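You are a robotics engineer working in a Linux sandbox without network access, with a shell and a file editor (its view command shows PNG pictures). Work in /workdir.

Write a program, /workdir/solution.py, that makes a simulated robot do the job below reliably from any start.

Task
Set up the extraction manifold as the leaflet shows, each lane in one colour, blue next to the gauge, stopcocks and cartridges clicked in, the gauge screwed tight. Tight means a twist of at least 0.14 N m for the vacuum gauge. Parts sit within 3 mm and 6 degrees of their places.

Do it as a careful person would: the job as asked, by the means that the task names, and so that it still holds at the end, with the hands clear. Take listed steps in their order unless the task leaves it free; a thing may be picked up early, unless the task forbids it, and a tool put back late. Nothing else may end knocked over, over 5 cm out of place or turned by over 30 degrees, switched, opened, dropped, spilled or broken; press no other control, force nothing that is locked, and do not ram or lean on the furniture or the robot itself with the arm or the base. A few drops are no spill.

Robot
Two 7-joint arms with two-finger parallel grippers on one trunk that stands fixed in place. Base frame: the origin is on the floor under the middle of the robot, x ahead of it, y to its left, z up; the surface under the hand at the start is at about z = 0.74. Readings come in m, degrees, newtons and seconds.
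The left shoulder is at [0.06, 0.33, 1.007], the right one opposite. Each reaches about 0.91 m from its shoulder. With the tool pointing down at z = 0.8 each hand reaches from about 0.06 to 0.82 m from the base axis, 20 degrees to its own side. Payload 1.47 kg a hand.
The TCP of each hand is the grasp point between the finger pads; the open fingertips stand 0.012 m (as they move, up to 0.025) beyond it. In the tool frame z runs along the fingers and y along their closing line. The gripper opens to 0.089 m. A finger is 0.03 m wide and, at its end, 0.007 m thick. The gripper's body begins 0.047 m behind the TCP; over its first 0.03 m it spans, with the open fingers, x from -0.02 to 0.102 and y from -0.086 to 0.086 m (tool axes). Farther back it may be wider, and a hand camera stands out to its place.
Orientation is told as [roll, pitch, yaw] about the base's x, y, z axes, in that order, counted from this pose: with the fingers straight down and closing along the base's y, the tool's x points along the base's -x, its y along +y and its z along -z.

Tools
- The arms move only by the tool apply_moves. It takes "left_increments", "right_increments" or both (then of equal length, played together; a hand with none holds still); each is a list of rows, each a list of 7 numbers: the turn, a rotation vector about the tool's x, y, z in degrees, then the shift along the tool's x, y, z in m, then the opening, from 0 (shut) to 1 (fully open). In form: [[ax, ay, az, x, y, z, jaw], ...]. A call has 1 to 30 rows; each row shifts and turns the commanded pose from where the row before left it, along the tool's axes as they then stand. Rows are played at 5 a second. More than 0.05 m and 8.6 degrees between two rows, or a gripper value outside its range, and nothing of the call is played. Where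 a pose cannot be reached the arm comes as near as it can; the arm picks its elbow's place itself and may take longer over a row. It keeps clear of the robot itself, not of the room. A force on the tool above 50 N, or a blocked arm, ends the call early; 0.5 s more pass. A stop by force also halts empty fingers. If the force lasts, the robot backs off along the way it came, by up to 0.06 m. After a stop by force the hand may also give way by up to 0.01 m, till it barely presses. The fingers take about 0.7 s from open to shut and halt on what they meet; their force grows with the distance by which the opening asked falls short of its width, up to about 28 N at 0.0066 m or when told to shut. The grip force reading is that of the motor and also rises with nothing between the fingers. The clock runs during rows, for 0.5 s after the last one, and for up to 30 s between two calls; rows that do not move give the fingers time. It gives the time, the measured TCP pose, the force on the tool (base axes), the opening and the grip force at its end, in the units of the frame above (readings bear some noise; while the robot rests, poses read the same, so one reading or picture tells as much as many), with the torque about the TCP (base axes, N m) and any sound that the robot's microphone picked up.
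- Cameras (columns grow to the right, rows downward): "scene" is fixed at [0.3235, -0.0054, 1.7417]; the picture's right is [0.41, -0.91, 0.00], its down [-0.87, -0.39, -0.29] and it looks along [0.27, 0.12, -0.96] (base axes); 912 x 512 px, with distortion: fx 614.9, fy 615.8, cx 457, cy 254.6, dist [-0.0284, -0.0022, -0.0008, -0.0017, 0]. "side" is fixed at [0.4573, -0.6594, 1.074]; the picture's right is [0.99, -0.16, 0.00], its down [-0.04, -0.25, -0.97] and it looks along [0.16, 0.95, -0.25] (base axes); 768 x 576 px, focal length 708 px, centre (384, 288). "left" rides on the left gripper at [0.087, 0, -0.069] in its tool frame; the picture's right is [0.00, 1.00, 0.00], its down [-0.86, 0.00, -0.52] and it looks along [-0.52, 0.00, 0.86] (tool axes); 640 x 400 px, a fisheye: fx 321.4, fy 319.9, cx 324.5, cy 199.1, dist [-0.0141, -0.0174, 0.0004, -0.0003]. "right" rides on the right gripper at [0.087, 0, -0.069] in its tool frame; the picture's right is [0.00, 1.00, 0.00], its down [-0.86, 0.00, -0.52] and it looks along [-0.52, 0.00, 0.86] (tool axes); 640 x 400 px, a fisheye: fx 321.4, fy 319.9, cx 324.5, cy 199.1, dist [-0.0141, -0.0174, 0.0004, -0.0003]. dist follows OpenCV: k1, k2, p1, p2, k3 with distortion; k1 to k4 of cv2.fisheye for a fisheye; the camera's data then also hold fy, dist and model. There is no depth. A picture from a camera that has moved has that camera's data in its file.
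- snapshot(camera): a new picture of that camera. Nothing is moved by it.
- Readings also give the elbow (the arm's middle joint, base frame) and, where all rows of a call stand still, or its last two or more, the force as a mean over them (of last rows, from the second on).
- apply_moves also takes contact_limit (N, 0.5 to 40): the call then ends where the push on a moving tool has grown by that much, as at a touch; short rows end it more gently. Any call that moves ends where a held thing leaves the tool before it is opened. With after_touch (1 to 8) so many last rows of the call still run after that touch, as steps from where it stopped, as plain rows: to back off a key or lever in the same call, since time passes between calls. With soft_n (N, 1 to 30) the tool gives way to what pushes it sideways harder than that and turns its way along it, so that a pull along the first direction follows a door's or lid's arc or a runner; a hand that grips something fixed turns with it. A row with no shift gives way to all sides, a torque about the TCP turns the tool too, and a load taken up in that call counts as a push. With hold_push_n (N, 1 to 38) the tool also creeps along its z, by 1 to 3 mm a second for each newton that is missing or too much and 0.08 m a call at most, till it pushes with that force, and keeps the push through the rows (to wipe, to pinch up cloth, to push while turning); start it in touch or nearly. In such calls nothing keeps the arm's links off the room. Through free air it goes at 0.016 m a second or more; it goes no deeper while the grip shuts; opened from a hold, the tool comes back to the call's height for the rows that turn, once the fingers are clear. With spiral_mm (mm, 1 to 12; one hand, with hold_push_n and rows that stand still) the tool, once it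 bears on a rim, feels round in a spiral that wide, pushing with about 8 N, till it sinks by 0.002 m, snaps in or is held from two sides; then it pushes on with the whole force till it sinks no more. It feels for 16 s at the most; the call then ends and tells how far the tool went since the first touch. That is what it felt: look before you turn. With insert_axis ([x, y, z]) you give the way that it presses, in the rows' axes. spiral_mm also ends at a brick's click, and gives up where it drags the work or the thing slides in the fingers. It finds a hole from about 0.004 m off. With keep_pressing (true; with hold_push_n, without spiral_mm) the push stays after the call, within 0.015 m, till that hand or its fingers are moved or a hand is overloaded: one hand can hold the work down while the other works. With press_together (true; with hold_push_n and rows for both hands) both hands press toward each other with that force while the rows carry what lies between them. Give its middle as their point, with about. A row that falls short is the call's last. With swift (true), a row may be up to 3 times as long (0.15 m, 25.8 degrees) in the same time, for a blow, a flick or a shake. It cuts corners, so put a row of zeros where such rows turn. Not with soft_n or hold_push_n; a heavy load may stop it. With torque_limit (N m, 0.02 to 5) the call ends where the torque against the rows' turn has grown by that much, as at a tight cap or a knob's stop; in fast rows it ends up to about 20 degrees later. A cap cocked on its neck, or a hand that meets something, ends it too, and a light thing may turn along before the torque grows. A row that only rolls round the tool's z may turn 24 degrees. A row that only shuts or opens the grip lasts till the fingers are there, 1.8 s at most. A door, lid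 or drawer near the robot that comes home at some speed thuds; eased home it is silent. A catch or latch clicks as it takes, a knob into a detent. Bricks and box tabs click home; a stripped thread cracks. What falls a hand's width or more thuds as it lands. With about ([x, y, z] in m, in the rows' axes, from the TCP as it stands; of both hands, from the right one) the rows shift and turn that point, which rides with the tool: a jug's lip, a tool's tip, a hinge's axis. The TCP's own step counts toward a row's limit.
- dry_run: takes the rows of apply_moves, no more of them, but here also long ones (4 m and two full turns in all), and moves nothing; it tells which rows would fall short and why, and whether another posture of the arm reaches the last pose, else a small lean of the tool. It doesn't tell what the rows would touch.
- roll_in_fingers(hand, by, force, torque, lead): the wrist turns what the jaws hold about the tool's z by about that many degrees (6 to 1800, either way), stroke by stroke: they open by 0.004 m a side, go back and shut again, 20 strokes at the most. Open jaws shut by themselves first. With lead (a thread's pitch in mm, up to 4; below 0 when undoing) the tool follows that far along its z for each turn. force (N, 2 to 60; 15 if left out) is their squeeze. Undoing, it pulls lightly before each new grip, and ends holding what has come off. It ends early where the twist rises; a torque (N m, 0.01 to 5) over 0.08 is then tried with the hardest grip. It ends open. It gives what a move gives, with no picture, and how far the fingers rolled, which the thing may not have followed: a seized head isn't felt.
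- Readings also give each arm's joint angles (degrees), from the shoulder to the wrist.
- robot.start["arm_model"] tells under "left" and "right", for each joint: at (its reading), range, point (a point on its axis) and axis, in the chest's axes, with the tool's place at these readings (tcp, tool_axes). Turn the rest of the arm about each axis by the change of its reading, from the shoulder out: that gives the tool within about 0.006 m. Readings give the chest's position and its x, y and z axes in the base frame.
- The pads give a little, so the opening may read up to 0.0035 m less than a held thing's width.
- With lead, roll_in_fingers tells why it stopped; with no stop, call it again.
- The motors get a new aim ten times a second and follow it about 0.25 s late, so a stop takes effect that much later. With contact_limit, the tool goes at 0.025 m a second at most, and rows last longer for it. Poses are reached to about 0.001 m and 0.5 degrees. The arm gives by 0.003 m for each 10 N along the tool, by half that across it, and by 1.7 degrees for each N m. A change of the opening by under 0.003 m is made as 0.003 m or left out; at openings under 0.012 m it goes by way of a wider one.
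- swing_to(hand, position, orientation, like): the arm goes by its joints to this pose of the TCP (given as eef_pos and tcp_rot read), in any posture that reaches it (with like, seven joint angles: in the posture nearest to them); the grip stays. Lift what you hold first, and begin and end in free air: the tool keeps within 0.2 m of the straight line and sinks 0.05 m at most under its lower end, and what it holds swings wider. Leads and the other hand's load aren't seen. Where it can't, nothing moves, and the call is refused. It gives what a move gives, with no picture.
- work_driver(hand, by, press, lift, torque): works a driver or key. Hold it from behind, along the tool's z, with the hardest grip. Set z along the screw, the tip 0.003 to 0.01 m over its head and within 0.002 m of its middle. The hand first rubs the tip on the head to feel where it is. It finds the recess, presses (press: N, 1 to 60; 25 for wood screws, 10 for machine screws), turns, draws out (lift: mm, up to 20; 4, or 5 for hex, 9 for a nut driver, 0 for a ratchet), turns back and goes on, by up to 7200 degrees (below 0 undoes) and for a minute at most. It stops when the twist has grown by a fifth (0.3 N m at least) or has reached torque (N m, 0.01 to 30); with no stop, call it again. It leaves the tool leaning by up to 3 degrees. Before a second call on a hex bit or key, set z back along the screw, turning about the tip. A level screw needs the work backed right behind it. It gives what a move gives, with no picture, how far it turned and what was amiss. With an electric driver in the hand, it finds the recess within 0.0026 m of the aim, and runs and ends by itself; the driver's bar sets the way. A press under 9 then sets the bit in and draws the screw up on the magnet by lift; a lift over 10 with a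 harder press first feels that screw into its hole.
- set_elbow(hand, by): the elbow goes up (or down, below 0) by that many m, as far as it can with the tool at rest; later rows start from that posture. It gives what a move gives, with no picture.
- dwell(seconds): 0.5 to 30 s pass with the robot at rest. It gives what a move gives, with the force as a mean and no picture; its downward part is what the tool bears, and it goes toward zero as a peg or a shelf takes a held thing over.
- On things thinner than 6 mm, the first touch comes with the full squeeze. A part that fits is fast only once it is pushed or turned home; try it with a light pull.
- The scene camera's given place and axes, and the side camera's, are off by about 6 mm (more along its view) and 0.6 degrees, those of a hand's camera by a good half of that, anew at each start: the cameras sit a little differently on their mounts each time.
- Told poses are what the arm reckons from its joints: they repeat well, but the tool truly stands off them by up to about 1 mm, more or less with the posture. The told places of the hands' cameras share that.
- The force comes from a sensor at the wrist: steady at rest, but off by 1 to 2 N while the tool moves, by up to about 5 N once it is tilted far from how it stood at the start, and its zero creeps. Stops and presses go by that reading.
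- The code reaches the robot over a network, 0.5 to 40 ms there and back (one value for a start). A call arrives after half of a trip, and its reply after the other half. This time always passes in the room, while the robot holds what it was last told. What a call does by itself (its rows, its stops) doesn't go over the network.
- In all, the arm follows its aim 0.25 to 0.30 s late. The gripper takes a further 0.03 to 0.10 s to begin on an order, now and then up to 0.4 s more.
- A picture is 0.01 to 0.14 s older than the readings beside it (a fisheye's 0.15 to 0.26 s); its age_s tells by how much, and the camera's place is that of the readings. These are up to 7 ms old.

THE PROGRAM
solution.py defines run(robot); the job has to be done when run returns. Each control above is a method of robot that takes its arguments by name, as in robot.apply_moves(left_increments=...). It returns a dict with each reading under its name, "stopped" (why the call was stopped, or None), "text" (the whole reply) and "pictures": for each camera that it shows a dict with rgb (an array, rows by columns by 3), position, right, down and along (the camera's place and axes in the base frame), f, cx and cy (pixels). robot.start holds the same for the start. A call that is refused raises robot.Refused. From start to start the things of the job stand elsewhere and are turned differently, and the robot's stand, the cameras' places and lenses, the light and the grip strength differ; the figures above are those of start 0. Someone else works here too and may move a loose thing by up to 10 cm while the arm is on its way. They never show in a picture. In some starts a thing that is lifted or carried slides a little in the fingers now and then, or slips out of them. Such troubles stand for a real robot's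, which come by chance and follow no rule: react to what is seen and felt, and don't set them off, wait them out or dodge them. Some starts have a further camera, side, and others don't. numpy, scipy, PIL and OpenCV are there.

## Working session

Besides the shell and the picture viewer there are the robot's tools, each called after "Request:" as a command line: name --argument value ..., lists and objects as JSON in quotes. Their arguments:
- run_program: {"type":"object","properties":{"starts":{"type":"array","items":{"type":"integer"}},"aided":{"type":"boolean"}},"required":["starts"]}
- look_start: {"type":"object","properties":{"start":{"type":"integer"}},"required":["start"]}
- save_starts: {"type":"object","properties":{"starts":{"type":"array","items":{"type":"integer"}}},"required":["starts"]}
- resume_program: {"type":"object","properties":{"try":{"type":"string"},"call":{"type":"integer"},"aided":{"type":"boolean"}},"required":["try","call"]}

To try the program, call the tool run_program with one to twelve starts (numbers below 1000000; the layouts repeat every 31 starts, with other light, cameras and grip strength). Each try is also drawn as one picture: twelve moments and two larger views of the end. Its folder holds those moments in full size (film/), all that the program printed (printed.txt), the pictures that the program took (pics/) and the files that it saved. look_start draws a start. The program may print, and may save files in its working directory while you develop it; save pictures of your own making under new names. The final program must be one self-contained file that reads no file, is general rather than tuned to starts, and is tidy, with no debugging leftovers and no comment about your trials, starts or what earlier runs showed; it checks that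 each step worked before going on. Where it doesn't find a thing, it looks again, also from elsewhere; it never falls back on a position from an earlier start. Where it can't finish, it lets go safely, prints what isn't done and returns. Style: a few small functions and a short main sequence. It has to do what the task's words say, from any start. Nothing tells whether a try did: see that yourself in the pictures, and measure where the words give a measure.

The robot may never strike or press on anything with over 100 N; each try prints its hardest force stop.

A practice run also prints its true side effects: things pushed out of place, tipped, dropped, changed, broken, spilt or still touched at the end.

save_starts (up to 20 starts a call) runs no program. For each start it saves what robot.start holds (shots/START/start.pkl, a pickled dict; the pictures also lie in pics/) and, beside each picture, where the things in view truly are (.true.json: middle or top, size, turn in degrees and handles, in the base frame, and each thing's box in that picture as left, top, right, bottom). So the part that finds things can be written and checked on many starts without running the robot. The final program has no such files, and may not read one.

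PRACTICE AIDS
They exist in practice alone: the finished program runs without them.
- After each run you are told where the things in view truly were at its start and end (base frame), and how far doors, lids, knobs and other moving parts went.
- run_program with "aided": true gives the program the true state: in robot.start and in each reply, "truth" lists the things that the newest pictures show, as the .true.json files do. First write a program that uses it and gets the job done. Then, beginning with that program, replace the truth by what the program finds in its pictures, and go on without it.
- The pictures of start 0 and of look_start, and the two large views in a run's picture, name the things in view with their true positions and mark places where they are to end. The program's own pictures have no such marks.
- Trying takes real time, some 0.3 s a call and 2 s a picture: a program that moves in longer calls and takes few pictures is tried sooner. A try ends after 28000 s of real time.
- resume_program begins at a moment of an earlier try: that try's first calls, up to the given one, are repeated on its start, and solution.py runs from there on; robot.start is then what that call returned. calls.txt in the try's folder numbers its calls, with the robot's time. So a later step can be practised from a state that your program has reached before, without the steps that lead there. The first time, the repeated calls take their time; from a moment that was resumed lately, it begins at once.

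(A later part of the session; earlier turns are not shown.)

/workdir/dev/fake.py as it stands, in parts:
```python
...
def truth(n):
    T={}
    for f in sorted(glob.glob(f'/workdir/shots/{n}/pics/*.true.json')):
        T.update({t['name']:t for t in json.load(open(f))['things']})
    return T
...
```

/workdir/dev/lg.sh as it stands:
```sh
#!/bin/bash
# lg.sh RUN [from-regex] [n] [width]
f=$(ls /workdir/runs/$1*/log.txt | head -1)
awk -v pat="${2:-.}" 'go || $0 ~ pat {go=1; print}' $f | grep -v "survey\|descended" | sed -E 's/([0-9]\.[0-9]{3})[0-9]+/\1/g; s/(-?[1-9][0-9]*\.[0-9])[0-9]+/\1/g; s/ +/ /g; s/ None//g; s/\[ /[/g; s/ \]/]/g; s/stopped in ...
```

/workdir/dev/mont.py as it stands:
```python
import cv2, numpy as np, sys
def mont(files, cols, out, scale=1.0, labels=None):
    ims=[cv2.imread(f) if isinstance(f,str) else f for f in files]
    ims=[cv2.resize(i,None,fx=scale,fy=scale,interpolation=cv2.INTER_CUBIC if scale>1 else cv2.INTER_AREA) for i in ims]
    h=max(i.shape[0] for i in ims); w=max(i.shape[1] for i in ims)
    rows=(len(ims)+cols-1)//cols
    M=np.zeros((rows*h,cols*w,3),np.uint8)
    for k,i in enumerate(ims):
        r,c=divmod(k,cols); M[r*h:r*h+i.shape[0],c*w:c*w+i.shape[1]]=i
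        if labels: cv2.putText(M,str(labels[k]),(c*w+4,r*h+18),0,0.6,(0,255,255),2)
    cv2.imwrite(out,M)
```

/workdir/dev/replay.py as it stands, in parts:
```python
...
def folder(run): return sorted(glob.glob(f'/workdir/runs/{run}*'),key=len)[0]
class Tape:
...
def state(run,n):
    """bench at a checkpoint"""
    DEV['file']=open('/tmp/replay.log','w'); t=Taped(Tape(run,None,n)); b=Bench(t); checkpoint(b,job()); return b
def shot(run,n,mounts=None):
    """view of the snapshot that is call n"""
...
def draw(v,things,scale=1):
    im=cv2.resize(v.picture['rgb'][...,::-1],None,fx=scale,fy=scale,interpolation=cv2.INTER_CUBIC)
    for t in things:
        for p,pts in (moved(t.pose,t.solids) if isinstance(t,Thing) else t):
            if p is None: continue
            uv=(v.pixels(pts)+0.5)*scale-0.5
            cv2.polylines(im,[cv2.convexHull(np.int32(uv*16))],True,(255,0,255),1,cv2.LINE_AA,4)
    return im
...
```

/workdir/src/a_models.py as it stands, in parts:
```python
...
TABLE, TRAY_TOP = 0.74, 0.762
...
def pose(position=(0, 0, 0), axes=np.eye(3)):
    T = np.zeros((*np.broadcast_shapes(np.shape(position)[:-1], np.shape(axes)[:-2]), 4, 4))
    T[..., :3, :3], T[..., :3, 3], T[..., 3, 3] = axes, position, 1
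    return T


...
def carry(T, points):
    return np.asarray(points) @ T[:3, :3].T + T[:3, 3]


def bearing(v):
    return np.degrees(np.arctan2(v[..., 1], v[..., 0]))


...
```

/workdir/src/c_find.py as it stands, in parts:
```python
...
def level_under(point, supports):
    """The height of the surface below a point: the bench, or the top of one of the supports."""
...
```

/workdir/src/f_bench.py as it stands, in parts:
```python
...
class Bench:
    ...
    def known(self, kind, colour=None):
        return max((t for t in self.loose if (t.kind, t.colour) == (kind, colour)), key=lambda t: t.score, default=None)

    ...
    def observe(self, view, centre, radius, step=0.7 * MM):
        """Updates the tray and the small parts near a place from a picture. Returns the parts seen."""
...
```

Request:
run_program --starts '[76,77,79,80]' --aided true

```text
start 76: the program ran to its end; ended at 1313 s after 476 calls; force stops 0; side effects: none; picture: runs/029_start76/film.png
truly, at the start (base frame, m): manifold tank middle [0.702, 0.141, 0.795], turned -109.0 degrees; tube rack middle [0.479, 0.218, 0.778], turned 151.0 degrees; manifold lid middle [0.644, 0.397, 0.768], turned 94.0 degrees; red collection tube middle [0.635, -0.129, 0.78], turned 89.0 degrees; yellow collection tube middle [0.543, -0.128, 0.78], turned 89.0 degrees; green collection tube middle [0.681, -0.13, 0.78], turned 89.0 degrees; blue collection tube middle [0.589, -0.129, 0.78], turned 89.0 degrees; red stopcock middle [0.587, -0.049, 0.77], turned -91.0 degrees; red cartridge middle [0.59, -0.089, 0.781], turned 89.0 degrees; yellow stopcock middle [0.679, -0.05, 0.77], turned -91.0 degrees; yellow cartridge middle [0.636, -0.089, 0.781], turned 89.0 degrees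; green stopcock middle [0.633, -0.049, 0.77], turned -91.0 degrees; green cartridge middle [0.569, -0.229, 0.748], turned 167.0 degrees; blue stopcock middle [0.541, -0.048, 0.77], turned -91.0 degrees; blue cartridge middle [0.792, -0.213, 0.748], turned 37.0 degrees; vacuum gauge middle [0.494, -0.087, 0.78], turned -91.0 degrees
truly, at the end (base frame, m): manifold tank middle [0.411, 0.054, 0.795], turned -109.0 degrees; tube rack middle [0.418, 0.075, 0.788], turned -109.0 degrees; manifold lid middle [0.419, 0.075, 0.848], turned -109.0 degrees; red collection tube middle [0.442, 0.145, 0.788], turned -40.0 degrees; yellow collection tube middle [0.43, 0.108, 0.788], turned 35.0 degrees; green collection tube middle [0.407, 0.042, 0.788], turned 69.0 degrees; blue collection tube middle [0.395, 0.006, 0.788], turned 71.0 degrees; red stopcock middle [0.594, -0.082, 0.77], turned -95.0 degrees; red cartridge middle [0.594, -0.122, 0.781], turned 85.0 degrees; yellow stopcock middle [0.685, -0.09, 0.77], turned -95.0 degrees; yellow cartridge middle [0.64, -0.126, 0.781], turned 85.0 degrees; green stopcock middle [0.567, -0.067, 0.767], turned -110.0 degrees; green cartridge middle [0.569, -0.229, 0.748], turned 167.0 degrees; blue stopcock middle [0.547, -0.078, 0.77], turned -94.0 degrees; blue cartridge middle [0.792, -0.213, 0.748], turned 37.0 degrees; vacuum gauge middle [0.375, -0.053, 0.858], turned -102.0 degrees
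Trouble: the rack slipped out of the fingers.
Trouble: the yellow tube slipped out of the fingers.
Trouble: the red tube slipped out of the fingers.
Trouble: the lid slipped out of the fingers.
Trouble: the green stopcock slipped out of the fingers.
Trouble: the green stopcock could not be picked up.
Trouble: the green stopcock could not be picked up.
Trouble: the green stopcock could not be picked up.
Trouble: the green stopcock could not be picked up.
Trouble: the green stopcock could not be picked up.
Stopped: gave up on the green stopcock. Not fitted: the green stopcock, the yellow stopcock, the blue stopcock, the red stopcock, the blue cartridge, the green cartridge, the yellow cartridge, the red cartridge

start 77: the program ran to its end; ended at 1623 s after 900 calls; force stops 0; side effects: none; picture: runs/029_start77/film.png
truly, at the start (base frame, m): manifold tank middle [0.702, 0.082, 0.795], turned -88.0 degrees; tube rack middle [0.55, 0.126, 0.778], turned 54.0 degrees; manifold lid middle [0.58, 0.327, 0.768], turned 30.0 degrees; red collection tube middle [0.688, -0.185, 0.78], turned 90.0 degrees; yellow collection tube middle [0.596, -0.185, 0.78], turned 90.0 degrees; green collection tube middle [0.734, -0.185, 0.78], turned 90.0 degrees; blue collection tube middle [0.642, -0.185, 0.78], turned 90.0 degrees; red stopcock middle [0.633, -0.071, 0.745], turned -139.0 degrees; red cartridge middle [0.557, -0.227, 0.748], turned -2.0 degrees; yellow stopcock middle [0.738, -0.067, 0.745], turned 89.0 degrees; yellow cartridge middle [0.688, -0.145, 0.781], turned 90.0 degrees; green stopcock middle [0.673, -0.063, 0.745], turned -1.0 degrees; green cartridge middle [0.596, -0.145, 0.781], turned 90.0 degrees; blue stopcock middle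 [0.592, -0.105, 0.77], turned -90.0 degrees; blue cartridge middle [0.805, -0.202, 0.748], turned -19.0 degrees; vacuum gauge middle [0.546, -0.145, 0.78], turned -90.0 degrees
truly, at the end (base frame, m): manifold tank middle [0.392, 0.007, 0.795], turned -87.0 degrees; tube rack middle [0.391, 0.032, 0.788], turned -88.0 degrees; manifold lid middle [0.39, 0.03, 0.848], turned -87.0 degrees; red collection tube middle [0.388, 0.104, 0.788], turned 85.0 degrees; yellow collection tube middle [0.389, 0.066, 0.788], turned 136.0 degrees; green collection tube middle [0.392, -0.003, 0.788], turned 33.0 degrees; blue collection tube middle [0.394, -0.041, 0.788], turned -2.0 degrees; red stopcock middle [0.383, 0.103, 0.867], turned -90.0 degrees; red cartridge middle [0.387, 0.103, 0.91], turned -70.0 degrees; yellow stopcock middle [0.385, 0.064, 0.867], turned -86.0 degrees; yellow cartridge middle [0.388, 0.065, 0.91], turned -173.0 degrees; green stopcock middle [0.388, -0.005, 0.867], turned -91.0 degrees; green cartridge middle [0.392, -0.005, 0.91], turned 98.0 degrees; blue stopcock middle [0.389, -0.043, 0.867], turned -89.0 degrees; blue cartridge middle [0.393, -0.043, 0.91], turned -95.0 degrees; vacuum gauge middle [0.397, -0.106, 0.858], turned -79.0 degrees
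Trouble: the rack slipped out of the fingers.
Trouble: the blue tube slipped out of the fingers.
Trouble: the blue tube does not go into its seat.
Trouble: the red tube slipped out of the fingers.
Trouble: the lid slipped out of the fingers.
Trouble: the yellow stopcock slipped out of the fingers.
Trouble: the blue stopcock slipped out of the fingers.
Trouble: the red stopcock slipped out of the fingers.
Trouble: the blue cartridge slipped out of the fingers.
Trouble: the yellow cartridge slipped out of the fingers.
Trouble: the red cartridge slipped out of the fingers.
The manifold is set up.

start 79: the program ran to its end; ended at 1184 s after 562 calls; force stops 0; side effects: none; picture: runs/029_start79/film.png
truly, at the start (base frame, m): manifold tank middle [0.63, 0.149, 0.795], turned 102.0 degrees; tube rack middle [0.416, 0.143, 0.778], turned -104.0 degrees; manifold lid middle [0.602, 0.393, 0.768], turned 176.0 degrees; red collection tube middle [0.698, -0.191, 0.78], turned 83.0 degrees; yellow collection tube middle [0.606, -0.179, 0.78], turned 83.0 degrees; green collection tube middle [0.743, -0.197, 0.78], turned 83.0 degrees; blue collection tube middle [0.652, -0.185, 0.78], turned 83.0 degrees; red stopcock middle [0.642, -0.068, 0.745], turned -173.0 degrees; red cartridge middle [0.657, -0.145, 0.781], turned 83.0 degrees; yellow stopcock middle [0.781, -0.009, 0.745], turned -143.0 degrees; yellow cartridge middle [0.703, -0.151, 0.781], turned 83.0 degrees; green stopcock middle [0.717, -0.004, 0.745], turned 15.0 degrees; green cartridge middle [0.611, -0.14, 0.781], turned 83.0 degrees; blue stopcock middle [0.613, -0.099, 0.77], turned -97.0 degrees; blue cartridge middle [0.748, -0.157, 0.781], turned 83.0 degrees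; vacuum gauge middle [0.562, -0.133, 0.78], turned -97.0 degrees
truly, at the end (base frame, m): manifold tank middle [0.36, 0.034, 0.795], turned 103.0 degrees; tube rack middle [0.364, 0.01, 0.788], turned 103.0 degrees; manifold lid middle [0.364, 0.01, 0.848], turned 103.0 degrees; red collection tube middle [0.38, -0.06, 0.788], turned 80.0 degrees; yellow collection tube middle [0.371, -0.023, 0.788], turned 96.0 degrees; green collection tube middle [0.356, 0.045, 0.788], turned 126.0 degrees; blue collection tube middle [0.347, 0.082, 0.788], turned 81.0 degrees; red stopcock middle [0.642, -0.068, 0.745], turned -173.0 degrees; red cartridge middle [0.656, -0.145, 0.781], turned 83.0 degrees; yellow stopcock middle [0.781, -0.009, 0.745], turned -143.0 degrees; yellow cartridge middle [0.702, -0.151, 0.781], turned 83.0 degrees; green stopcock middle [0.413, 0.055, 0.745], turned -151.0 degrees; green cartridge middle [0.611, -0.14, 0.781], turned 83.0 degrees; blue stopcock middle [0.612, -0.1, 0.77], turned -97.0 degrees; blue cartridge middle [0.748, -0.157, 0.781], turned 83.0 degrees; vacuum gauge middle [0.334, 0.144, 0.858], turned 74.0 degrees
Trouble: the rack slipped out of the fingers.
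Trouble: the rack has slid in the fingers.
Trouble: the green tube slipped out of the fingers.
Trouble: the red tube slipped out of the fingers.
Trouble: the left arm was stopped on its way: stopped (left hand): the held thing left the tool; the commanded pose is now the measured one.
Trouble: the lid slipped out of the fingers.
Trouble: the green stopcock slipped out of the fingers.
Trouble: the green stopcock could not be picked up.
Trouble: the green stopcock could not be picked up.
Trouble: the green stopcock could not be picked up.
Trouble: the green stopcock could not be picked up.
Trouble: the green stopcock could not be picked up.
Stopped: gave up on the green stopcock. Not fitted: the green stopcock, the yellow stopcock, the blue stopcock, the red stopcock, the blue cartridge, the green cartridge, the yellow cartridge, the red cartridge

start 80: the program ran to its end; ended at 2210 s after 1293 calls; force stops 0; side effects: none; picture: runs/029_start80/film.png
truly, at the start (base frame, m): manifold tank middle [0.698, 0.166, 0.795], turned -97.0 degrees; tube rack middle [0.45, 0.158, 0.778], turned 42.0 degrees; manifold lid middle [0.592, 0.412, 0.768], turned -40.0 degrees; red collection tube middle [0.661, -0.113, 0.78], turned 92.0 degrees; yellow collection tube middle [0.569, -0.116, 0.78], turned 92.0 degrees; green collection tube middle [0.707, -0.111, 0.78], turned 92.0 degrees; blue collection tube middle [0.615, -0.115, 0.78], turned 92.0 degrees; red stopcock middle [0.59, -0.22, 0.745], turned -109.0 degrees; red cartridge middle [0.614, -0.075, 0.781], turned 92.0 degrees; yellow stopcock middle [0.73, 0.004, 0.745], turned -23.0 degrees; yellow cartridge middle [0.728, -0.201, 0.748], turned 152.0 degrees; green stopcock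 middle [0.655, -0.033, 0.77], turned -88.0 degrees; green cartridge middle [0.531, -0.218, 0.748], turned -17.0 degrees; blue stopcock middle [0.554, 0.013, 0.745], turned -49.0 degrees; blue cartridge middle [0.738, -0.051, 0.748], turned 96.0 degrees; vacuum gauge middle [0.518, -0.078, 0.78], turned -88.0 degrees
truly, at the end (base frame, m): manifold tank middle [0.416, -0.026, 0.795], turned -96.0 degrees; tube rack middle [0.419, -0.003, 0.788], turned -96.0 degrees; manifold lid middle [0.419, -0.003, 0.848], turned -96.0 degrees; red collection tube middle [0.428, 0.07, 0.788], turned 72.0 degrees; yellow collection tube middle [0.423, 0.032, 0.788], turned 105.0 degrees; green collection tube middle [0.416, -0.038, 0.788], turned 161.0 degrees; blue collection tube middle [0.412, -0.076, 0.788], turned 85.0 degrees; red stopcock middle [0.59, -0.22, 0.745], turned -109.0 degrees; red cartridge middle [0.632, -0.104, 0.781], turned 95.0 degrees; yellow stopcock middle [0.419, 0.032, 0.867], turned -93.0 degrees; yellow cartridge middle [0.728, -0.201, 0.748], turned 152.0 degrees; green stopcock middle [0.411, -0.038, 0.867], turned -99.0 degrees; green cartridge middle [0.531, -0.218, 0.748], turned -17.0 degrees; blue stopcock middle [0.482, 0.051, 0.745], turned -7.0 degrees; blue cartridge middle [0.752, -0.051, 0.748], turned 6.0 degrees; vacuum gauge middle [0.403, -0.138, 0.858], turned -84.0 degrees
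Trouble: the rack slipped out of the fingers.
Trouble: the green tube slipped out of the fingers.
Trouble: the yellow tube slipped out of the fingers.
Trouble: the yellow tube is not to be found.
Trouble: the yellow tube is not to be found.
Trouble: the yellow tube could not be picked up.
Trouble: the lid slipped out of the fingers.
Trouble: the yellow stopcock slipped out of the fingers.
Trouble: the blue stopcock slipped out of the fingers.
Trouble: the blue stopcock could not be picked up.
Trouble: the blue stopcock could not be picked up.
Trouble: the blue stopcock could not be picked up.
Trouble: the blue stopcock could not be picked up.
Trouble: the blue stopcock could not be picked up.
Stopped: gave up on the blue stopcock. Not fitted: the blue stopcock, the red stopcock, the blue cartridge, the green cartridge, the yellow cartridge, the red cartridge
```

```bash
cd /workdir; dev/lg.sh 029_start76 'TEST DROP the green stopcock' 14 150; echo; dev/lg.sh 029_start79 'TEST DROP the green stopcock' 12 150; echo; dev/lg.sh 029_start80 'TEST DROP the blue stopcock' 14 150; echo;  dev/lg.sh 029_start80 'TEST DROP the yellow tube' 10 150; echo; dev/lg.sh 029_start79 '===== the lid' 14 200; dev/lg.sh 029_start77 'TEST DROP the blue tube' 34 150
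```

```text
 546 #280 p48 TEST DROP green stopcock [0.539 0.032 0.884]
 546 #280 p48 TROUBLE green stopcock slipped out of fingers
 569 #290 p50 inspect green stopcock 0.471 0.006 1.0 0.011 [0.794 -0.413 0.] [err [-153.6 81.6 99.] yaw -2.8]
 569 #290 p50 awkward green stopcock inf [err [-3.6 -3.3 0.5]]
 573 #293 p51 make room green stopcock inf 26.5 (([-0. , -0.036, 0.]),) 9 [err [0.5 0.1 -0.1]]
 592 #295 p51 on tray [-0.335 -0.555 0.1] [-0. -0.036 0.] [0. 0.04 0.047]
 593 #296 p51 text: []
 596 #297 p51 text: []
 610 #306 p54 tray drawn [0.004 -0.033 0.] -4.3
 610 #306 p54 make room green stopcock inf inf 5 [err [0.3 0.2 0.9]]
 610 #306 p54 awkward green stopcock inf [err [0.3 0.2 0.9]]
 628 #309 p55 make room green stopcock inf inf 5 [err [-0.7 0.2 0.9]]
 628 #309 p55 awkward green stopcock inf [err [-0.7 0.2 0.9]]
 649 #312 p56 make room green stopcock inf inf 4 [err [0.9 11.5 -21.1]]

 735 #360 p60 TEST DROP green stopcock [0.387 0.032 0.9]
 735 #360 p60 TROUBLE green stopcock slipped out of fingers
 759 #370 p62 inspect green stopcock 0.538 0.007 1.0 0.011 [0.475 2.3 0.] [err [-54.2 -9.2 122.] yaw -106.5]
 759 #370 p62 awkward green stopcock inf [err [1.5 0.2 1.5]]
 764 #373 p63 make room green stopcock inf inf 17 [err [0.1 0.5 0.9]]
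 764 #373 p63 awkward green stopcock inf [err [0.1 0.5 0.9]]
 771 #376 p64 make room green stopcock inf inf 17 [err [-0.1 0.6 0.9]]
 771 #376 p64 awkward green stopcock inf [err [-0.1 0.6 0.9]]
 780 #380 p65 make room green stopcock inf inf 17 [err [0.2 0.5 0.9]]
 780 #380 p65 awkward green stopcock inf [err [0.2 0.5 0.9]]
 792 #384 p66 make room green stopcock inf inf 17 [err [0.6 -0.7 0.9]]
 792 #384 p66 awkward green stopcock inf [err [0.6 -0.7 0.9]]

 1836 #1074 p230 TEST DROP blue stopcock [0.453 -0.028 0.869]
 1843 #1076 p231 measure stopcock 1 1 2 [0.437 -6.7 0.002] [err [-3.7 -1.3 -2.] yaw 0.9 tilt 3]
 1844 #1077 p231 text: ['stopped (right hand): held thing left tool; commanded pose is now measured one']
 1844 #1077 p231 TROUBLE blue stopcock slipped out of fingers
 1857 #1085 p233 inspect blue stopcock 0.530 0.009 1.2 0.015 [-0.086 -0.52 0.] [err [-75.5 -126.9 122.] yaw -89.8]
 1857 #1085 p233 awkward blue stopcock inf [err [274.1 -116.8 1.5]]
 1862 #1088 p234 make room blue stopcock 36.2 36.2 7 [err [4.8 -1.6 1.5]]
 1867 #1091 p235 hover blue stopcock 36.2 False ((0.840), ([-1.2, 0.642, 0.]), 280) [err [0.4 -0.5 0.9]]
 1867 #1091 p235 make room blue stopcock inf inf 7 [err [0.4 -0.5 0.9]]
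 1867 #1091 p235 awkward blue stopcock inf [err [0.4 -0.5 0.9]]
 1876 #1095 p236 make room blue stopcock inf inf 7 [err [2.9 -0.5 4.8]]
 1876 #1095 p236 awkward blue stopcock inf [err [2.9 -0.5 4.8]]
 1887 #1100 p237 make room blue stopcock inf inf 7 [err [-0.3 -1.6 0.9]]
 1887 #1100 p237 awkward blue stopcock inf [err [-0.3 -1.6 0.9]]

 300 #174 p35 TEST DROP yellow tube [0.444 0.006 0.929]
 300 #174 p35 TROUBLE yellow tube slipped out of fingers
 326 #184 p37 inspect yellow tube 0.548 0.099 0.875 0.133 [-0.226 -0.197 0.] [err [-75.7 42.4 24.] tilt 58]
 326 #184 p37 awkward yellow tube inf [err [1.2 2.3 -16.] tilt 58]
 342 #195 p39 hover yellow tube 12.2 False
 356 #202 p41 search [0.507 -0.031 0.762]
 359 #205 p42 search [0.812 0.103 0.799] yellow stopcock 0.92
 368 #211 p43 search [0.739 -0.21 0.749] yellow cartridge 0.84
 377 #217 p44 search [0.727 0.001 0.746] yellow stopcock 0.95
 380 #220 p45 search [0.65 -0.08 0.762] yellow stopcock 0.65

 516 #275 p48 ===== lid
 524 #280 p49 hover lid 1.0 False (1.0, ([-3.0, -1.4, 0.]),) [err [0.8 -0.4 0.] yaw 0.3]
 524 #280 p49 plan left 0.381 direct 0.034 [-0.1 -1. -0.] [0. 0. -1.]
 529 #283 p49 gripped lid 0.022 0.022 0.034
 531 #284 p49 lifted 0.022 [err [0.2 -0.6 0.] yaw 0.3]
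 531 #285 p49 TROUBLE left arm was stopped on its way: stopped (left hand): held thing left tool; commanded pose is now measured one
 534 #286 p49 TROUBLE lid slipped out of fingers
 549 #295 p51 inspect lid 0.085 0.028 0 0 [5.1 -9.1 0.] [err [-245.2 -349.7 80.] yaw -63.1]
 552 #298 p52 hover lid 0.487 False (1.0, ([-2.7, -0.943, 0.]),) [err [0.7 -0.4 0.] yaw 0.1]
 552 #298 p52 plan left 0.347 direct 0.034 [0.3 1. -0.] [-0. -0. -1.]
 558 #301 p52 gripped lid 0.022 0.022 0.034
 560 #302 p52 lifted 0.022 [err [0.6 -0.1 -0.5] yaw 0.1]
 565 #307 p53 measure lid 6 6 6 [1.2 -2.4 -1.8] [err [-1.5 -0.4 -1.8] yaw -0.6]
 565 #307 p53 in hand 4 [-0.05 -0.207 -0.177] 0.102
 175 #94 p19 TEST DROP blue tube [0.562 -0.091 0.906]
 175 #94 p19 TROUBLE blue tube slipped out of fingers
 197 #103 p21 inspect blue tube 0.488 0.086 0.917 0.137 [3.4 -0.293 0.] [err [-227.9 113.7 -8.]]
 202 #106 p22 hover blue tube 3.3 False ((0.864), ([3.8 , 1.9, 0.]),) [err [9.3 -4.3 -16.]]
 202 #106 p22 plan right 3.6 direct 0.028 [-0.7 0.7 -0.] [0. -0. -1.]
 209 #109 p22 gripped blue tube 0.016 0.016 0.028
 211 #110 p22 lifted 0.016 [err [6.2 -6.6 -16.2]]
 216 #114 p23 measure tube 4 4 4 [-0.43 2.5 -0.081] [err [1.4 -0.5 -0.1] yaw 0.5]
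 225 #118 p23 lower [0.102 0.421 18.5] TOUCH [-0.1 0.1 0.3] [err [0.8 -9.1 -16.5]]
 226 #119 p23 lower [0.202 0.221 18.4] TOUCH [0.2 0. 0.8] [err [0.6 -9.2 -16.6] tilt 1]
 244 #120 p23 text: ['right tool went since first touch: [0.000, -0.002, -0.000]']
 244 #120 p23 lower [1.0 -1.2 17.9] [1.8 -0.2 7.3] [err [0.9 -9.4 -17.1] tilt 1]
 249 #124 p24 measure tube 4 4 4 [0.022 -2.0 0.015] [err [-0.7 -0.6 0.] yaw 0.4]
 258 #128 p24 lower [-0.091 -0.261 18.1] TOUCH [-0.3 0.2 1.3] [err [0.3 -8.8 -16.9]]
 259 #129 p24 lower [0.009 0.139 18.1] TOUCH [-0.1 0.5 0.8] [err [0.4 -9.4 -16.9]]
 276 #130 p24 text: ['right tool went since first touch: [-0.000, 0.003, -0.000]']
 276 #130 p24 lower [0.009 4.7 18.] [-2.5 0.3 7.3] [err [0.2 -8.8 -17.]]
 278 #131 p24 TROUBLE blue tube does not go into its seat
 287 #136 p24 put down [0.298 0.356 0.057] [err [6.5 -6.4 -17.]]
 302 #145 p26 inspect blue tube 0.515 0.091 0.944 0.142 [2.0 -0.051 0.] [err [-233.2 113.2 -8.]]
 307 #148 p27 hover blue tube 3.3 False ((0.812), ([-4.8, 6.8, 16.]),) [err [0.4 0.3 0.]]
 307 #148 p27 plan right 3.5 direct 0.028 [-1. 0.3 -0.] [0. -0. -1.]
 313 #151 p27 gripped blue tube 0.016 0.016 0.028
 315 #152 p27 lifted 0.016 [err [0.5 0.2 0.3] tilt 1]
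 320 #157 p28 measure tube 4 4 4 [-0.189 2.3 -0.029] [err [-0. 0.5 -0.] yaw 0.3]
 330 #161 p28 lower [-0.531 0.088 -0.4] TOUCH [-0.1 0.4 0.7] [err [0.5 -0.4 -0.4]]
 337 #166 p29 inspect blue tube 0.791 0.139 0.633 0.095 [-0.551 0.094 0.] [err [0.4 0.6 0.]]
 337 #166 p29 FITTED blue tube [err [0.4 0.6 0.]]
 337 #166 p29 ===== green tube
 350 #173 p31 search [0.736 -0.189 0.805] green tube 0.71 [err [0.9 0.6 0.]]
 355 #176 p32 hover green tube 1.1 False ((0.772), ([-0.804, -0.181, 0.]),) [err [0.1 0.4 0.]]
 355 #176 p32 plan right 0.974 direct 0.028 [-1. 0.3 -0.] [0. -0. -1.]
 361 #179 p32 gripped green tube 0.016 0.016 0.028
 363 #180 p32 lifted 0.016 [err [0.1 -0.5 -0.7]]
```

```bash
cd /workdir/dev && cat > a12.py <<'E'
from replay import *
import replay, dill
E
cat > a12.py <<'E'
from replay import *
import replay
ims=[]; keep=[]
for run,begin,stop,n in (('029_start76',None,294,293),('029_start76',None,310,309),('029_start79',None,374,373),('029_start80',None,1096,1091)):
    cps=sorted(int(f.split('_')[-1][:-4]) for f in glob.glob(folder(run)+'/state_*.pkl')); cp=[c for c in cps if c<n][-1]
    b=state(run,cp); v=shot(run,n); c='blue' if '80' in run else 'green'; x=v.truth[c+' stopcock']
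    b.loose=[t for t in b.loose if (t.kind,t.colour)!=('stopcock',c)]
    if n==309:
        for t in [b.tray]+[t for t in b.loose if level_under(t.middle,[b.tray])>TABLE]: t.pose=pose([0.004,-0.033,0])@t.pose
    b.observe(v,np.array(x['centre']),0.09); t=b.known('stopcock',c); print(run,x['centre'],t.middle,t.twist,t.score,carry(inv(b.tank.pose),t.middle),bearing((inv(b.tank.pose)@t.pose)[:3,2]))
    ims.append(draw(v,b.loose)); keep.append(dict(tank=b.tank.pose,tray=b.tray.pose,loose=[vars(q) for q in b.loose],fitted=[vars(q) for q in b.fitted],backdrop=b.backdrop,c=c,reply=b.robot.start))
pickle.dump(keep,open('hard.pkl','wb'))
mont(ims,2,'/workdir/view/a.png',1.2,list(range(4)))
E
python3 a12.py
```

```text
029_start76 [0.557, -0.037, 0.768] [ 0.555 -0.04   0.768] 280 0.6517643 [0.07  0.169 0.028] -88.01300105957172
029_start76 [0.567, -0.067, 0.767] [ 0.564 -0.069  0.768] 280 0.5789281 [0.095 0.186 0.028] -91.76300105957172Traceback (most recent call last):
  File "/workdir/dev/a12.py", line 6, in <module>
    b=state(run,cp); v=shot(run,n); c='blue' if '80' in run else 'green'; x=v.truth[c+' stopcock']
                       ~~~~^^^^^^^
  File "/workdir/dev/replay.py", line 54, in shot
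    t=Tape(run); name,k,r=t.tape[n-1-t.base]; cam=k['camera']; pic=r['pictures'][cam]
                                                  ~^^^^^^^^^^
KeyError: 'camera'
```

View /workdir/view/a.png

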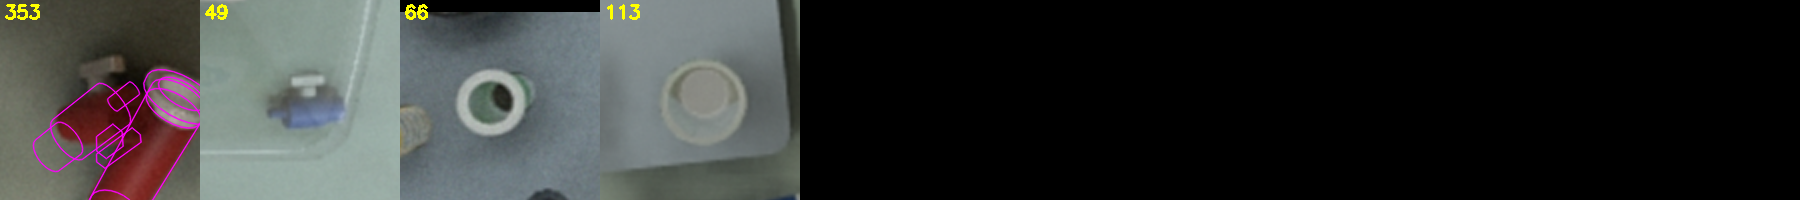

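```bash
cd /workdir/dev && cat >> replay.py <<'E'
def callof(run,p):
    t=Tape(run); return [i+1+t.base for i,x in enumerate(t.tape) if x[0]=='snapshot'][p-1]
def before(run,n):
    cps=sorted(int(f.split('_')[-1][:-4]) for f in glob.glob(folder(run)+'/state_*.pkl')); return state(run,[c for c in cps if c<n][-1])
E
sed -i "s/for run,begin,stop,n in .*/for run,p in (('029_start76',51),('029_start76',55),('029_start79',63),('029_start80',235)):\n    n=callof(run,p)/; s/if n==309/if p==55/" a12.py; python3 a12.py
```

```text
029_start76 [0.557, -0.037, 0.768] [ 0.555 -0.04   0.768] 280 0.6517643 [0.07  0.169 0.028] -88.01300105957172
029_start76 [0.567, -0.067, 0.767] [ 0.564 -0.069  0.768] 280 0.5789281 [0.095 0.186 0.028] -91.76300105957172
029_start79 [0.413, 0.055, 0.745] [0.415 0.058 0.746] 80 0.83540094 [ 0.036 -0.059  0.006] 17.19305720228096
029_start80 [0.482, 0.051, 0.745] [0.485 0.049 0.746] 280 0.8409136 [-0.058  0.062  0.006] -1.4394745622869956
```

View /workdir/view/a.png

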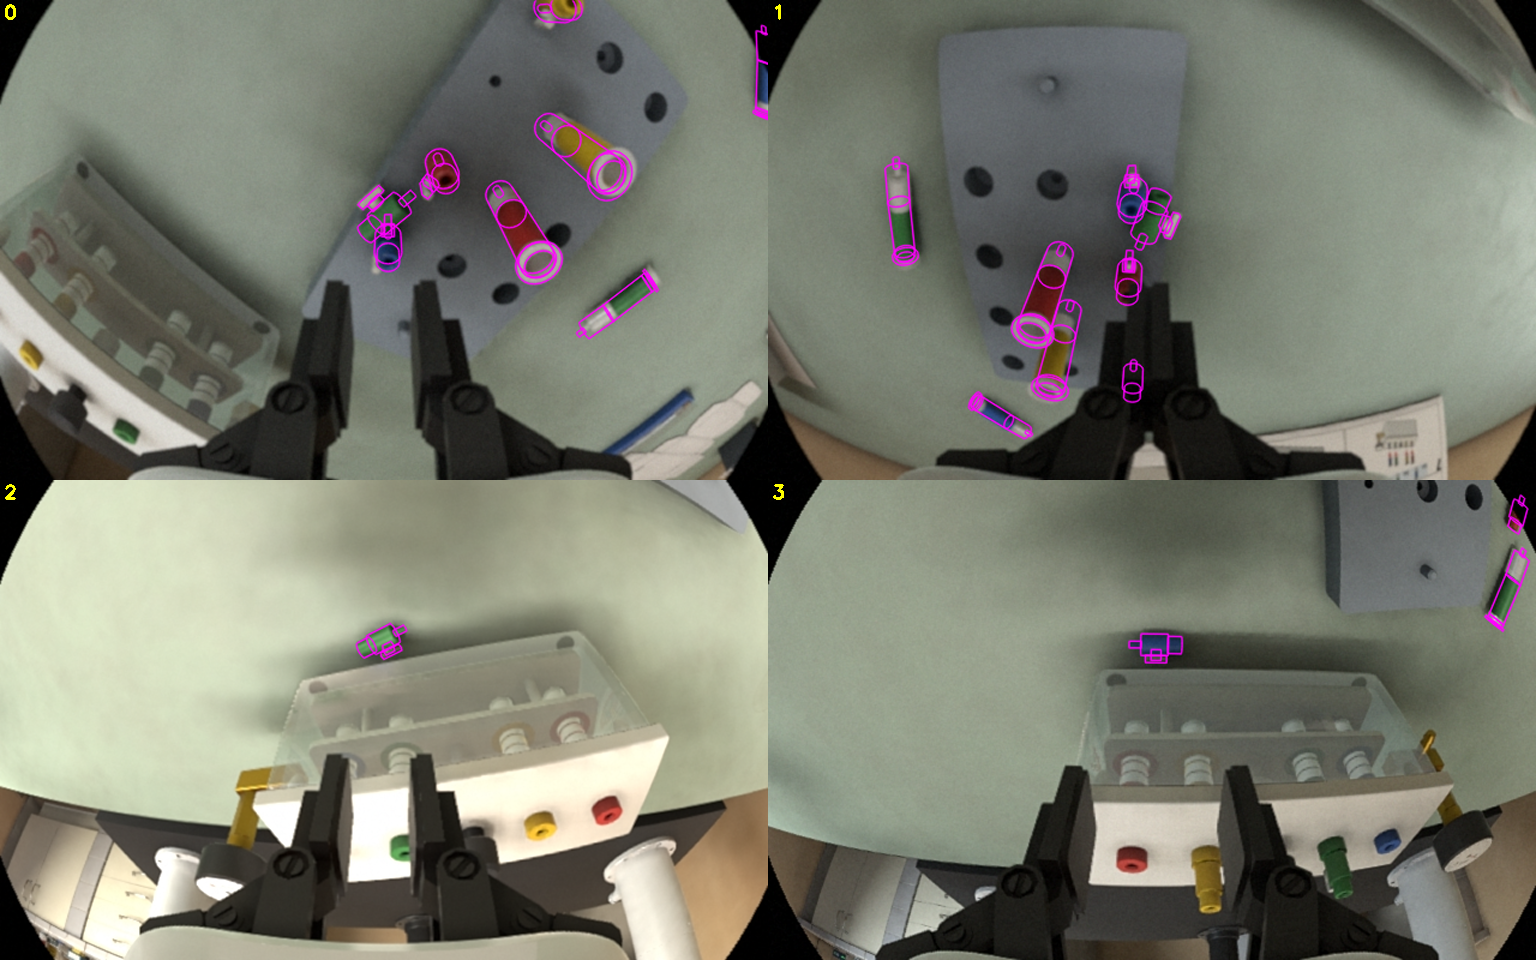

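```bash
cd /workdir && ls && wc -l src/*.py && cat src/a_models.py
```

```text
dev
pics
runs
shots
solution.py
src
start0
view
  175 src/a_models.py
  177 src/b_vision.py
  131 src/c_find.py
  157 src/d_arm.py
  182 src/e_plan.py
  245 src/f_bench.py
  504 src/g_task.py
 1571 total
"""Sets up the extraction manifold: rack, tubes, lid, gauge, stopcocks and cartridges.

Poses are 4 x 4 matrices in the base frame. Each thing is described as a few convex solids. It is found by drawing
those solids as a camera would see them and matching the drawing with the picture. The same solids make up a relief
of the bench, against which grasps and ways are checked.
"""
import copy
import functools
import itertools
from collections import namedtuple
from dataclasses import dataclass, replace

import cv2
import numpy as np
from numpy.linalg import inv, norm
from scipy.optimize import least_squares
from scipy.spatial.transform import Rotation

MM = 0.001
TABLE, TRAY_TOP = 0.74, 0.762
CORNER = np.array([0.15, -0.6])  # the near right corner of the part of the bench that is looked at
LANES = {'blue': 73, 'green': 35, 'yellow': -35, 'red': -73}  # mm along the tank, toward the gauge
HUES = {'blue': (225, 0.53), 'green': (126, 0.35), 'yellow': (41, 0.63), 'red': (0, 0.57)}  # hue, saturation
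HANDLES = -90  # where the stopcocks' handles are to point, in the tank's frame
TONES = {'light': 1, 'pale': 0.3, 'none': 0, 'dark': -1}
SHADES = {'body': -0.06, 'flank': 0.02, 'lit': 0.15}  # of a stopcock and its white handle

# In mm. Of all kinds: the height of the top, the width in the grip, the height of the seat over the bench, and how
# far above its seat the thing meets the rim. Of the small parts also: the middle of the colour, where the part is
# held when it lies, and its height in the tray.
Kind = namedtuple('Kind', 'top width seat entry band waist stowed', defaults=(0, 0, 0))
KINDS = {
    'rack': Kind(76, 18, 10, 85),
    'tube': Kind(68, 16, 14, 36, 59, 56, 6),
    'lid': Kind(56, 22, 80, 15),
    'gauge': Kind(36, 42, 102, 7),
    'stopcock': Kind(24, 13, 118.5, 7, 10, 17.5, 22),
    'cartridge': Kind(64, 15, 142.5, 8, 41, 32, 12),
}
PARTS = ('tube', 'stopcock', 'cartridge')


class Trouble(Exception):
    """Something did not go as planned."""


# ---------------------------------------------------------------- geometry

def pose(position=(0, 0, 0), axes=np.eye(3)):
    T = np.zeros((*np.broadcast_shapes(np.shape(position)[:-1], np.shape(axes)[:-2]), 4, 4))
    T[..., :3, :3], T[..., :3, 3], T[..., 3, 3] = axes, position, 1
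    return T


def shift(x=0, y=0, z=0):
    """A shift in mm."""
    return pose(np.stack(np.broadcast_arrays(x, y, z), -1) * MM)


def rotation(axis, degrees):
    i, j = {'x': (1, 2), 'y': (2, 0), 'z': (0, 1)}[axis]
    R = np.tile(np.eye(3), (*np.shape(degrees), 1, 1))
    R[..., i, i] = R[..., j, j] = np.cos(np.radians(degrees))
    R[..., j, i] = np.sin(np.radians(degrees))
    R[..., i, j] = -R[..., j, i]
    return R


def turn(axis, degrees):
    return pose(axes=rotation(axis, degrees))


def flat(x, y, z, yaw):
    return pose([x, y, z], rotation('z', yaw))


def carry(T, points):
    return np.asarray(points) @ T[:3, :3].T + T[:3, 3]


def bearing(v):
    return np.degrees(np.arctan2(v[..., 1], v[..., 0]))


def wrap(degrees):
    return (degrees + 180) % 360 - 180


def apart(p, q):
    """The distance between two points, seen from above."""
    return norm(np.asarray(p)[..., :2] - np.asarray(q)[..., :2], axis=-1)


# ---------------------------------------------------------------- shapes (mm)

def rod(paint, z0, z1, radius, x=0, y=0):
    a = np.linspace(0, 2 * np.pi, 24, endpoint=False)
    return paint, MM * np.array([[x + radius * np.cos(t), y + radius * np.sin(t), z] for z in (z0, z1) for t in a])


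def box(paint, xs, ys, zs):
    return paint, MM * np.array(list(itertools.product(xs, ys, zs)))


def moved(T, solids):
    return [(paint, carry(T, points)) for paint, points in solids]


def ring(colour):
    return [rod(colour, 38.6, 38.8, 13.4, LANES[colour]), rod('none', 38.8, 39, 9.6, LANES[colour])]


def port(colour):
    return [rod(colour, 30.5, 38, 7.5, LANES[colour])]


HANDLE = [box('light', (6.4, 10), (-3, 3), (6, 12)), box('light', (10, 13.2), (-1.6, 1.6), (2.5, 15.5))]
BRASS = [box('yellow', (99, 147), (-8, 8), (48, 68)), box('yellow', (121.3, 127.7), (9, 33), (54, 59)),
         rod('yellow', 68, 101, 7, 137), rod('yellow', 101, 111, 3.5, 137)]
FEET = [rod('dark', 1, 1.5, 6.5, x, y) for x in (-87, 87) for y in (-30.5, 30.5)]
WALLS = [box(None, (-99, 99), (s * 35, s * 42), (0, 95)) for s in (-1, 1)]
WALLS += [box(None, (s * 92, s * 99), (-42, 42), (0, 95)) for s in (-1, 1)]


@functools.cache
def shape(kind, colour=None):
    """The solids of a thing, with z up as it is fitted and x toward the gauge. Those without paint aren't drawn."""
    if kind == 'stopcock':
        return [rod(colour, -7, 0, 2), rod(colour, 0, 16, 6.5), rod(colour, 16, 24, 5.2)]
    if kind == 'cartridge':
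        return [rod('light', -6, 0, 2), rod('light', 0, 22.5, 7.5), rod(colour, 22.5, 59.5, 7.5),
                rod('light', 59.5, 62.5, 7.5), rod('light', 62.5, 64, 9.5), rod('none', 64, 64.1, 6.3)]
    if kind == 'tube':
        return [rod('pale', 2, 52, 8), rod(colour, 52, 66, 8), rod('light', 66, 68, 8), rod('pale', 68, 68.1, 6.7)]
    if kind == 'gauge':
        return [rod(None, 0, 12, 8), rod('dark', 12, 35.8, 21), rod('light', 35.8, 36, 19.5)]
    if kind == 'rack':
        return [box(None, (-91.5, 91.5), (-33.5, 33.5), (0, 4)), box('light', (-91.5, 91.5), (-23, 23), (36.5, 38.5)),
                *sum(map(ring, LANES), []), rod(None, 40, 76, 9)]
    if kind == 'lid':
        return [box(None, (-102, 102), (-44, 44), (0, 30)), box('light', (-102, 102), (-44, 44), (29, 30)),
                *sum(map(port, LANES), []), rod('dark', 36, 56, 11)]
    if kind == 'tank':
        return BRASS + FEET + WALLS
    return [box('slate', (-116.5, 116.5), (-56.5, 56.5), (0, 22)), rod(None, 22, 31, 4, -85), rod(None, 22, 31, 4, 85)]


@dataclass(eq=False)
class Thing:
    kind: str
    colour: str = None
    pose: np.ndarray = None
    score: float = 0  # how well it matched the picture
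    twist: float = None  # where a stopcock's handle points, about its own z

    def __str__(self):
        return f'the {self.colour} {self.kind}' if self.colour else f'the {self.kind}'

    @property
    def solids(self):
        solids = shape(self.kind, self.colour)
        if self.kind == 'tube' and self.lying:  # it stands out from the tray by its brightness, from the bench by its hue
            return [rod('light' if self.pose[2, 3] > TRAY_TOP else 'white', 2, 52, 7), *solids[1:]]
        return solids + ([] if self.twist is None else moved(turn('z', self.twist), HANDLE))

    @property
    def lying(self):
        return abs(self.pose[2, 2]) < 0.5

    @property
    def middle(self):
        return self.at(KINDS[self.kind].band if self.kind in PARTS else 30)

    def at(self, height):
        return carry(self.pose, [0, 0, height * MM])
```

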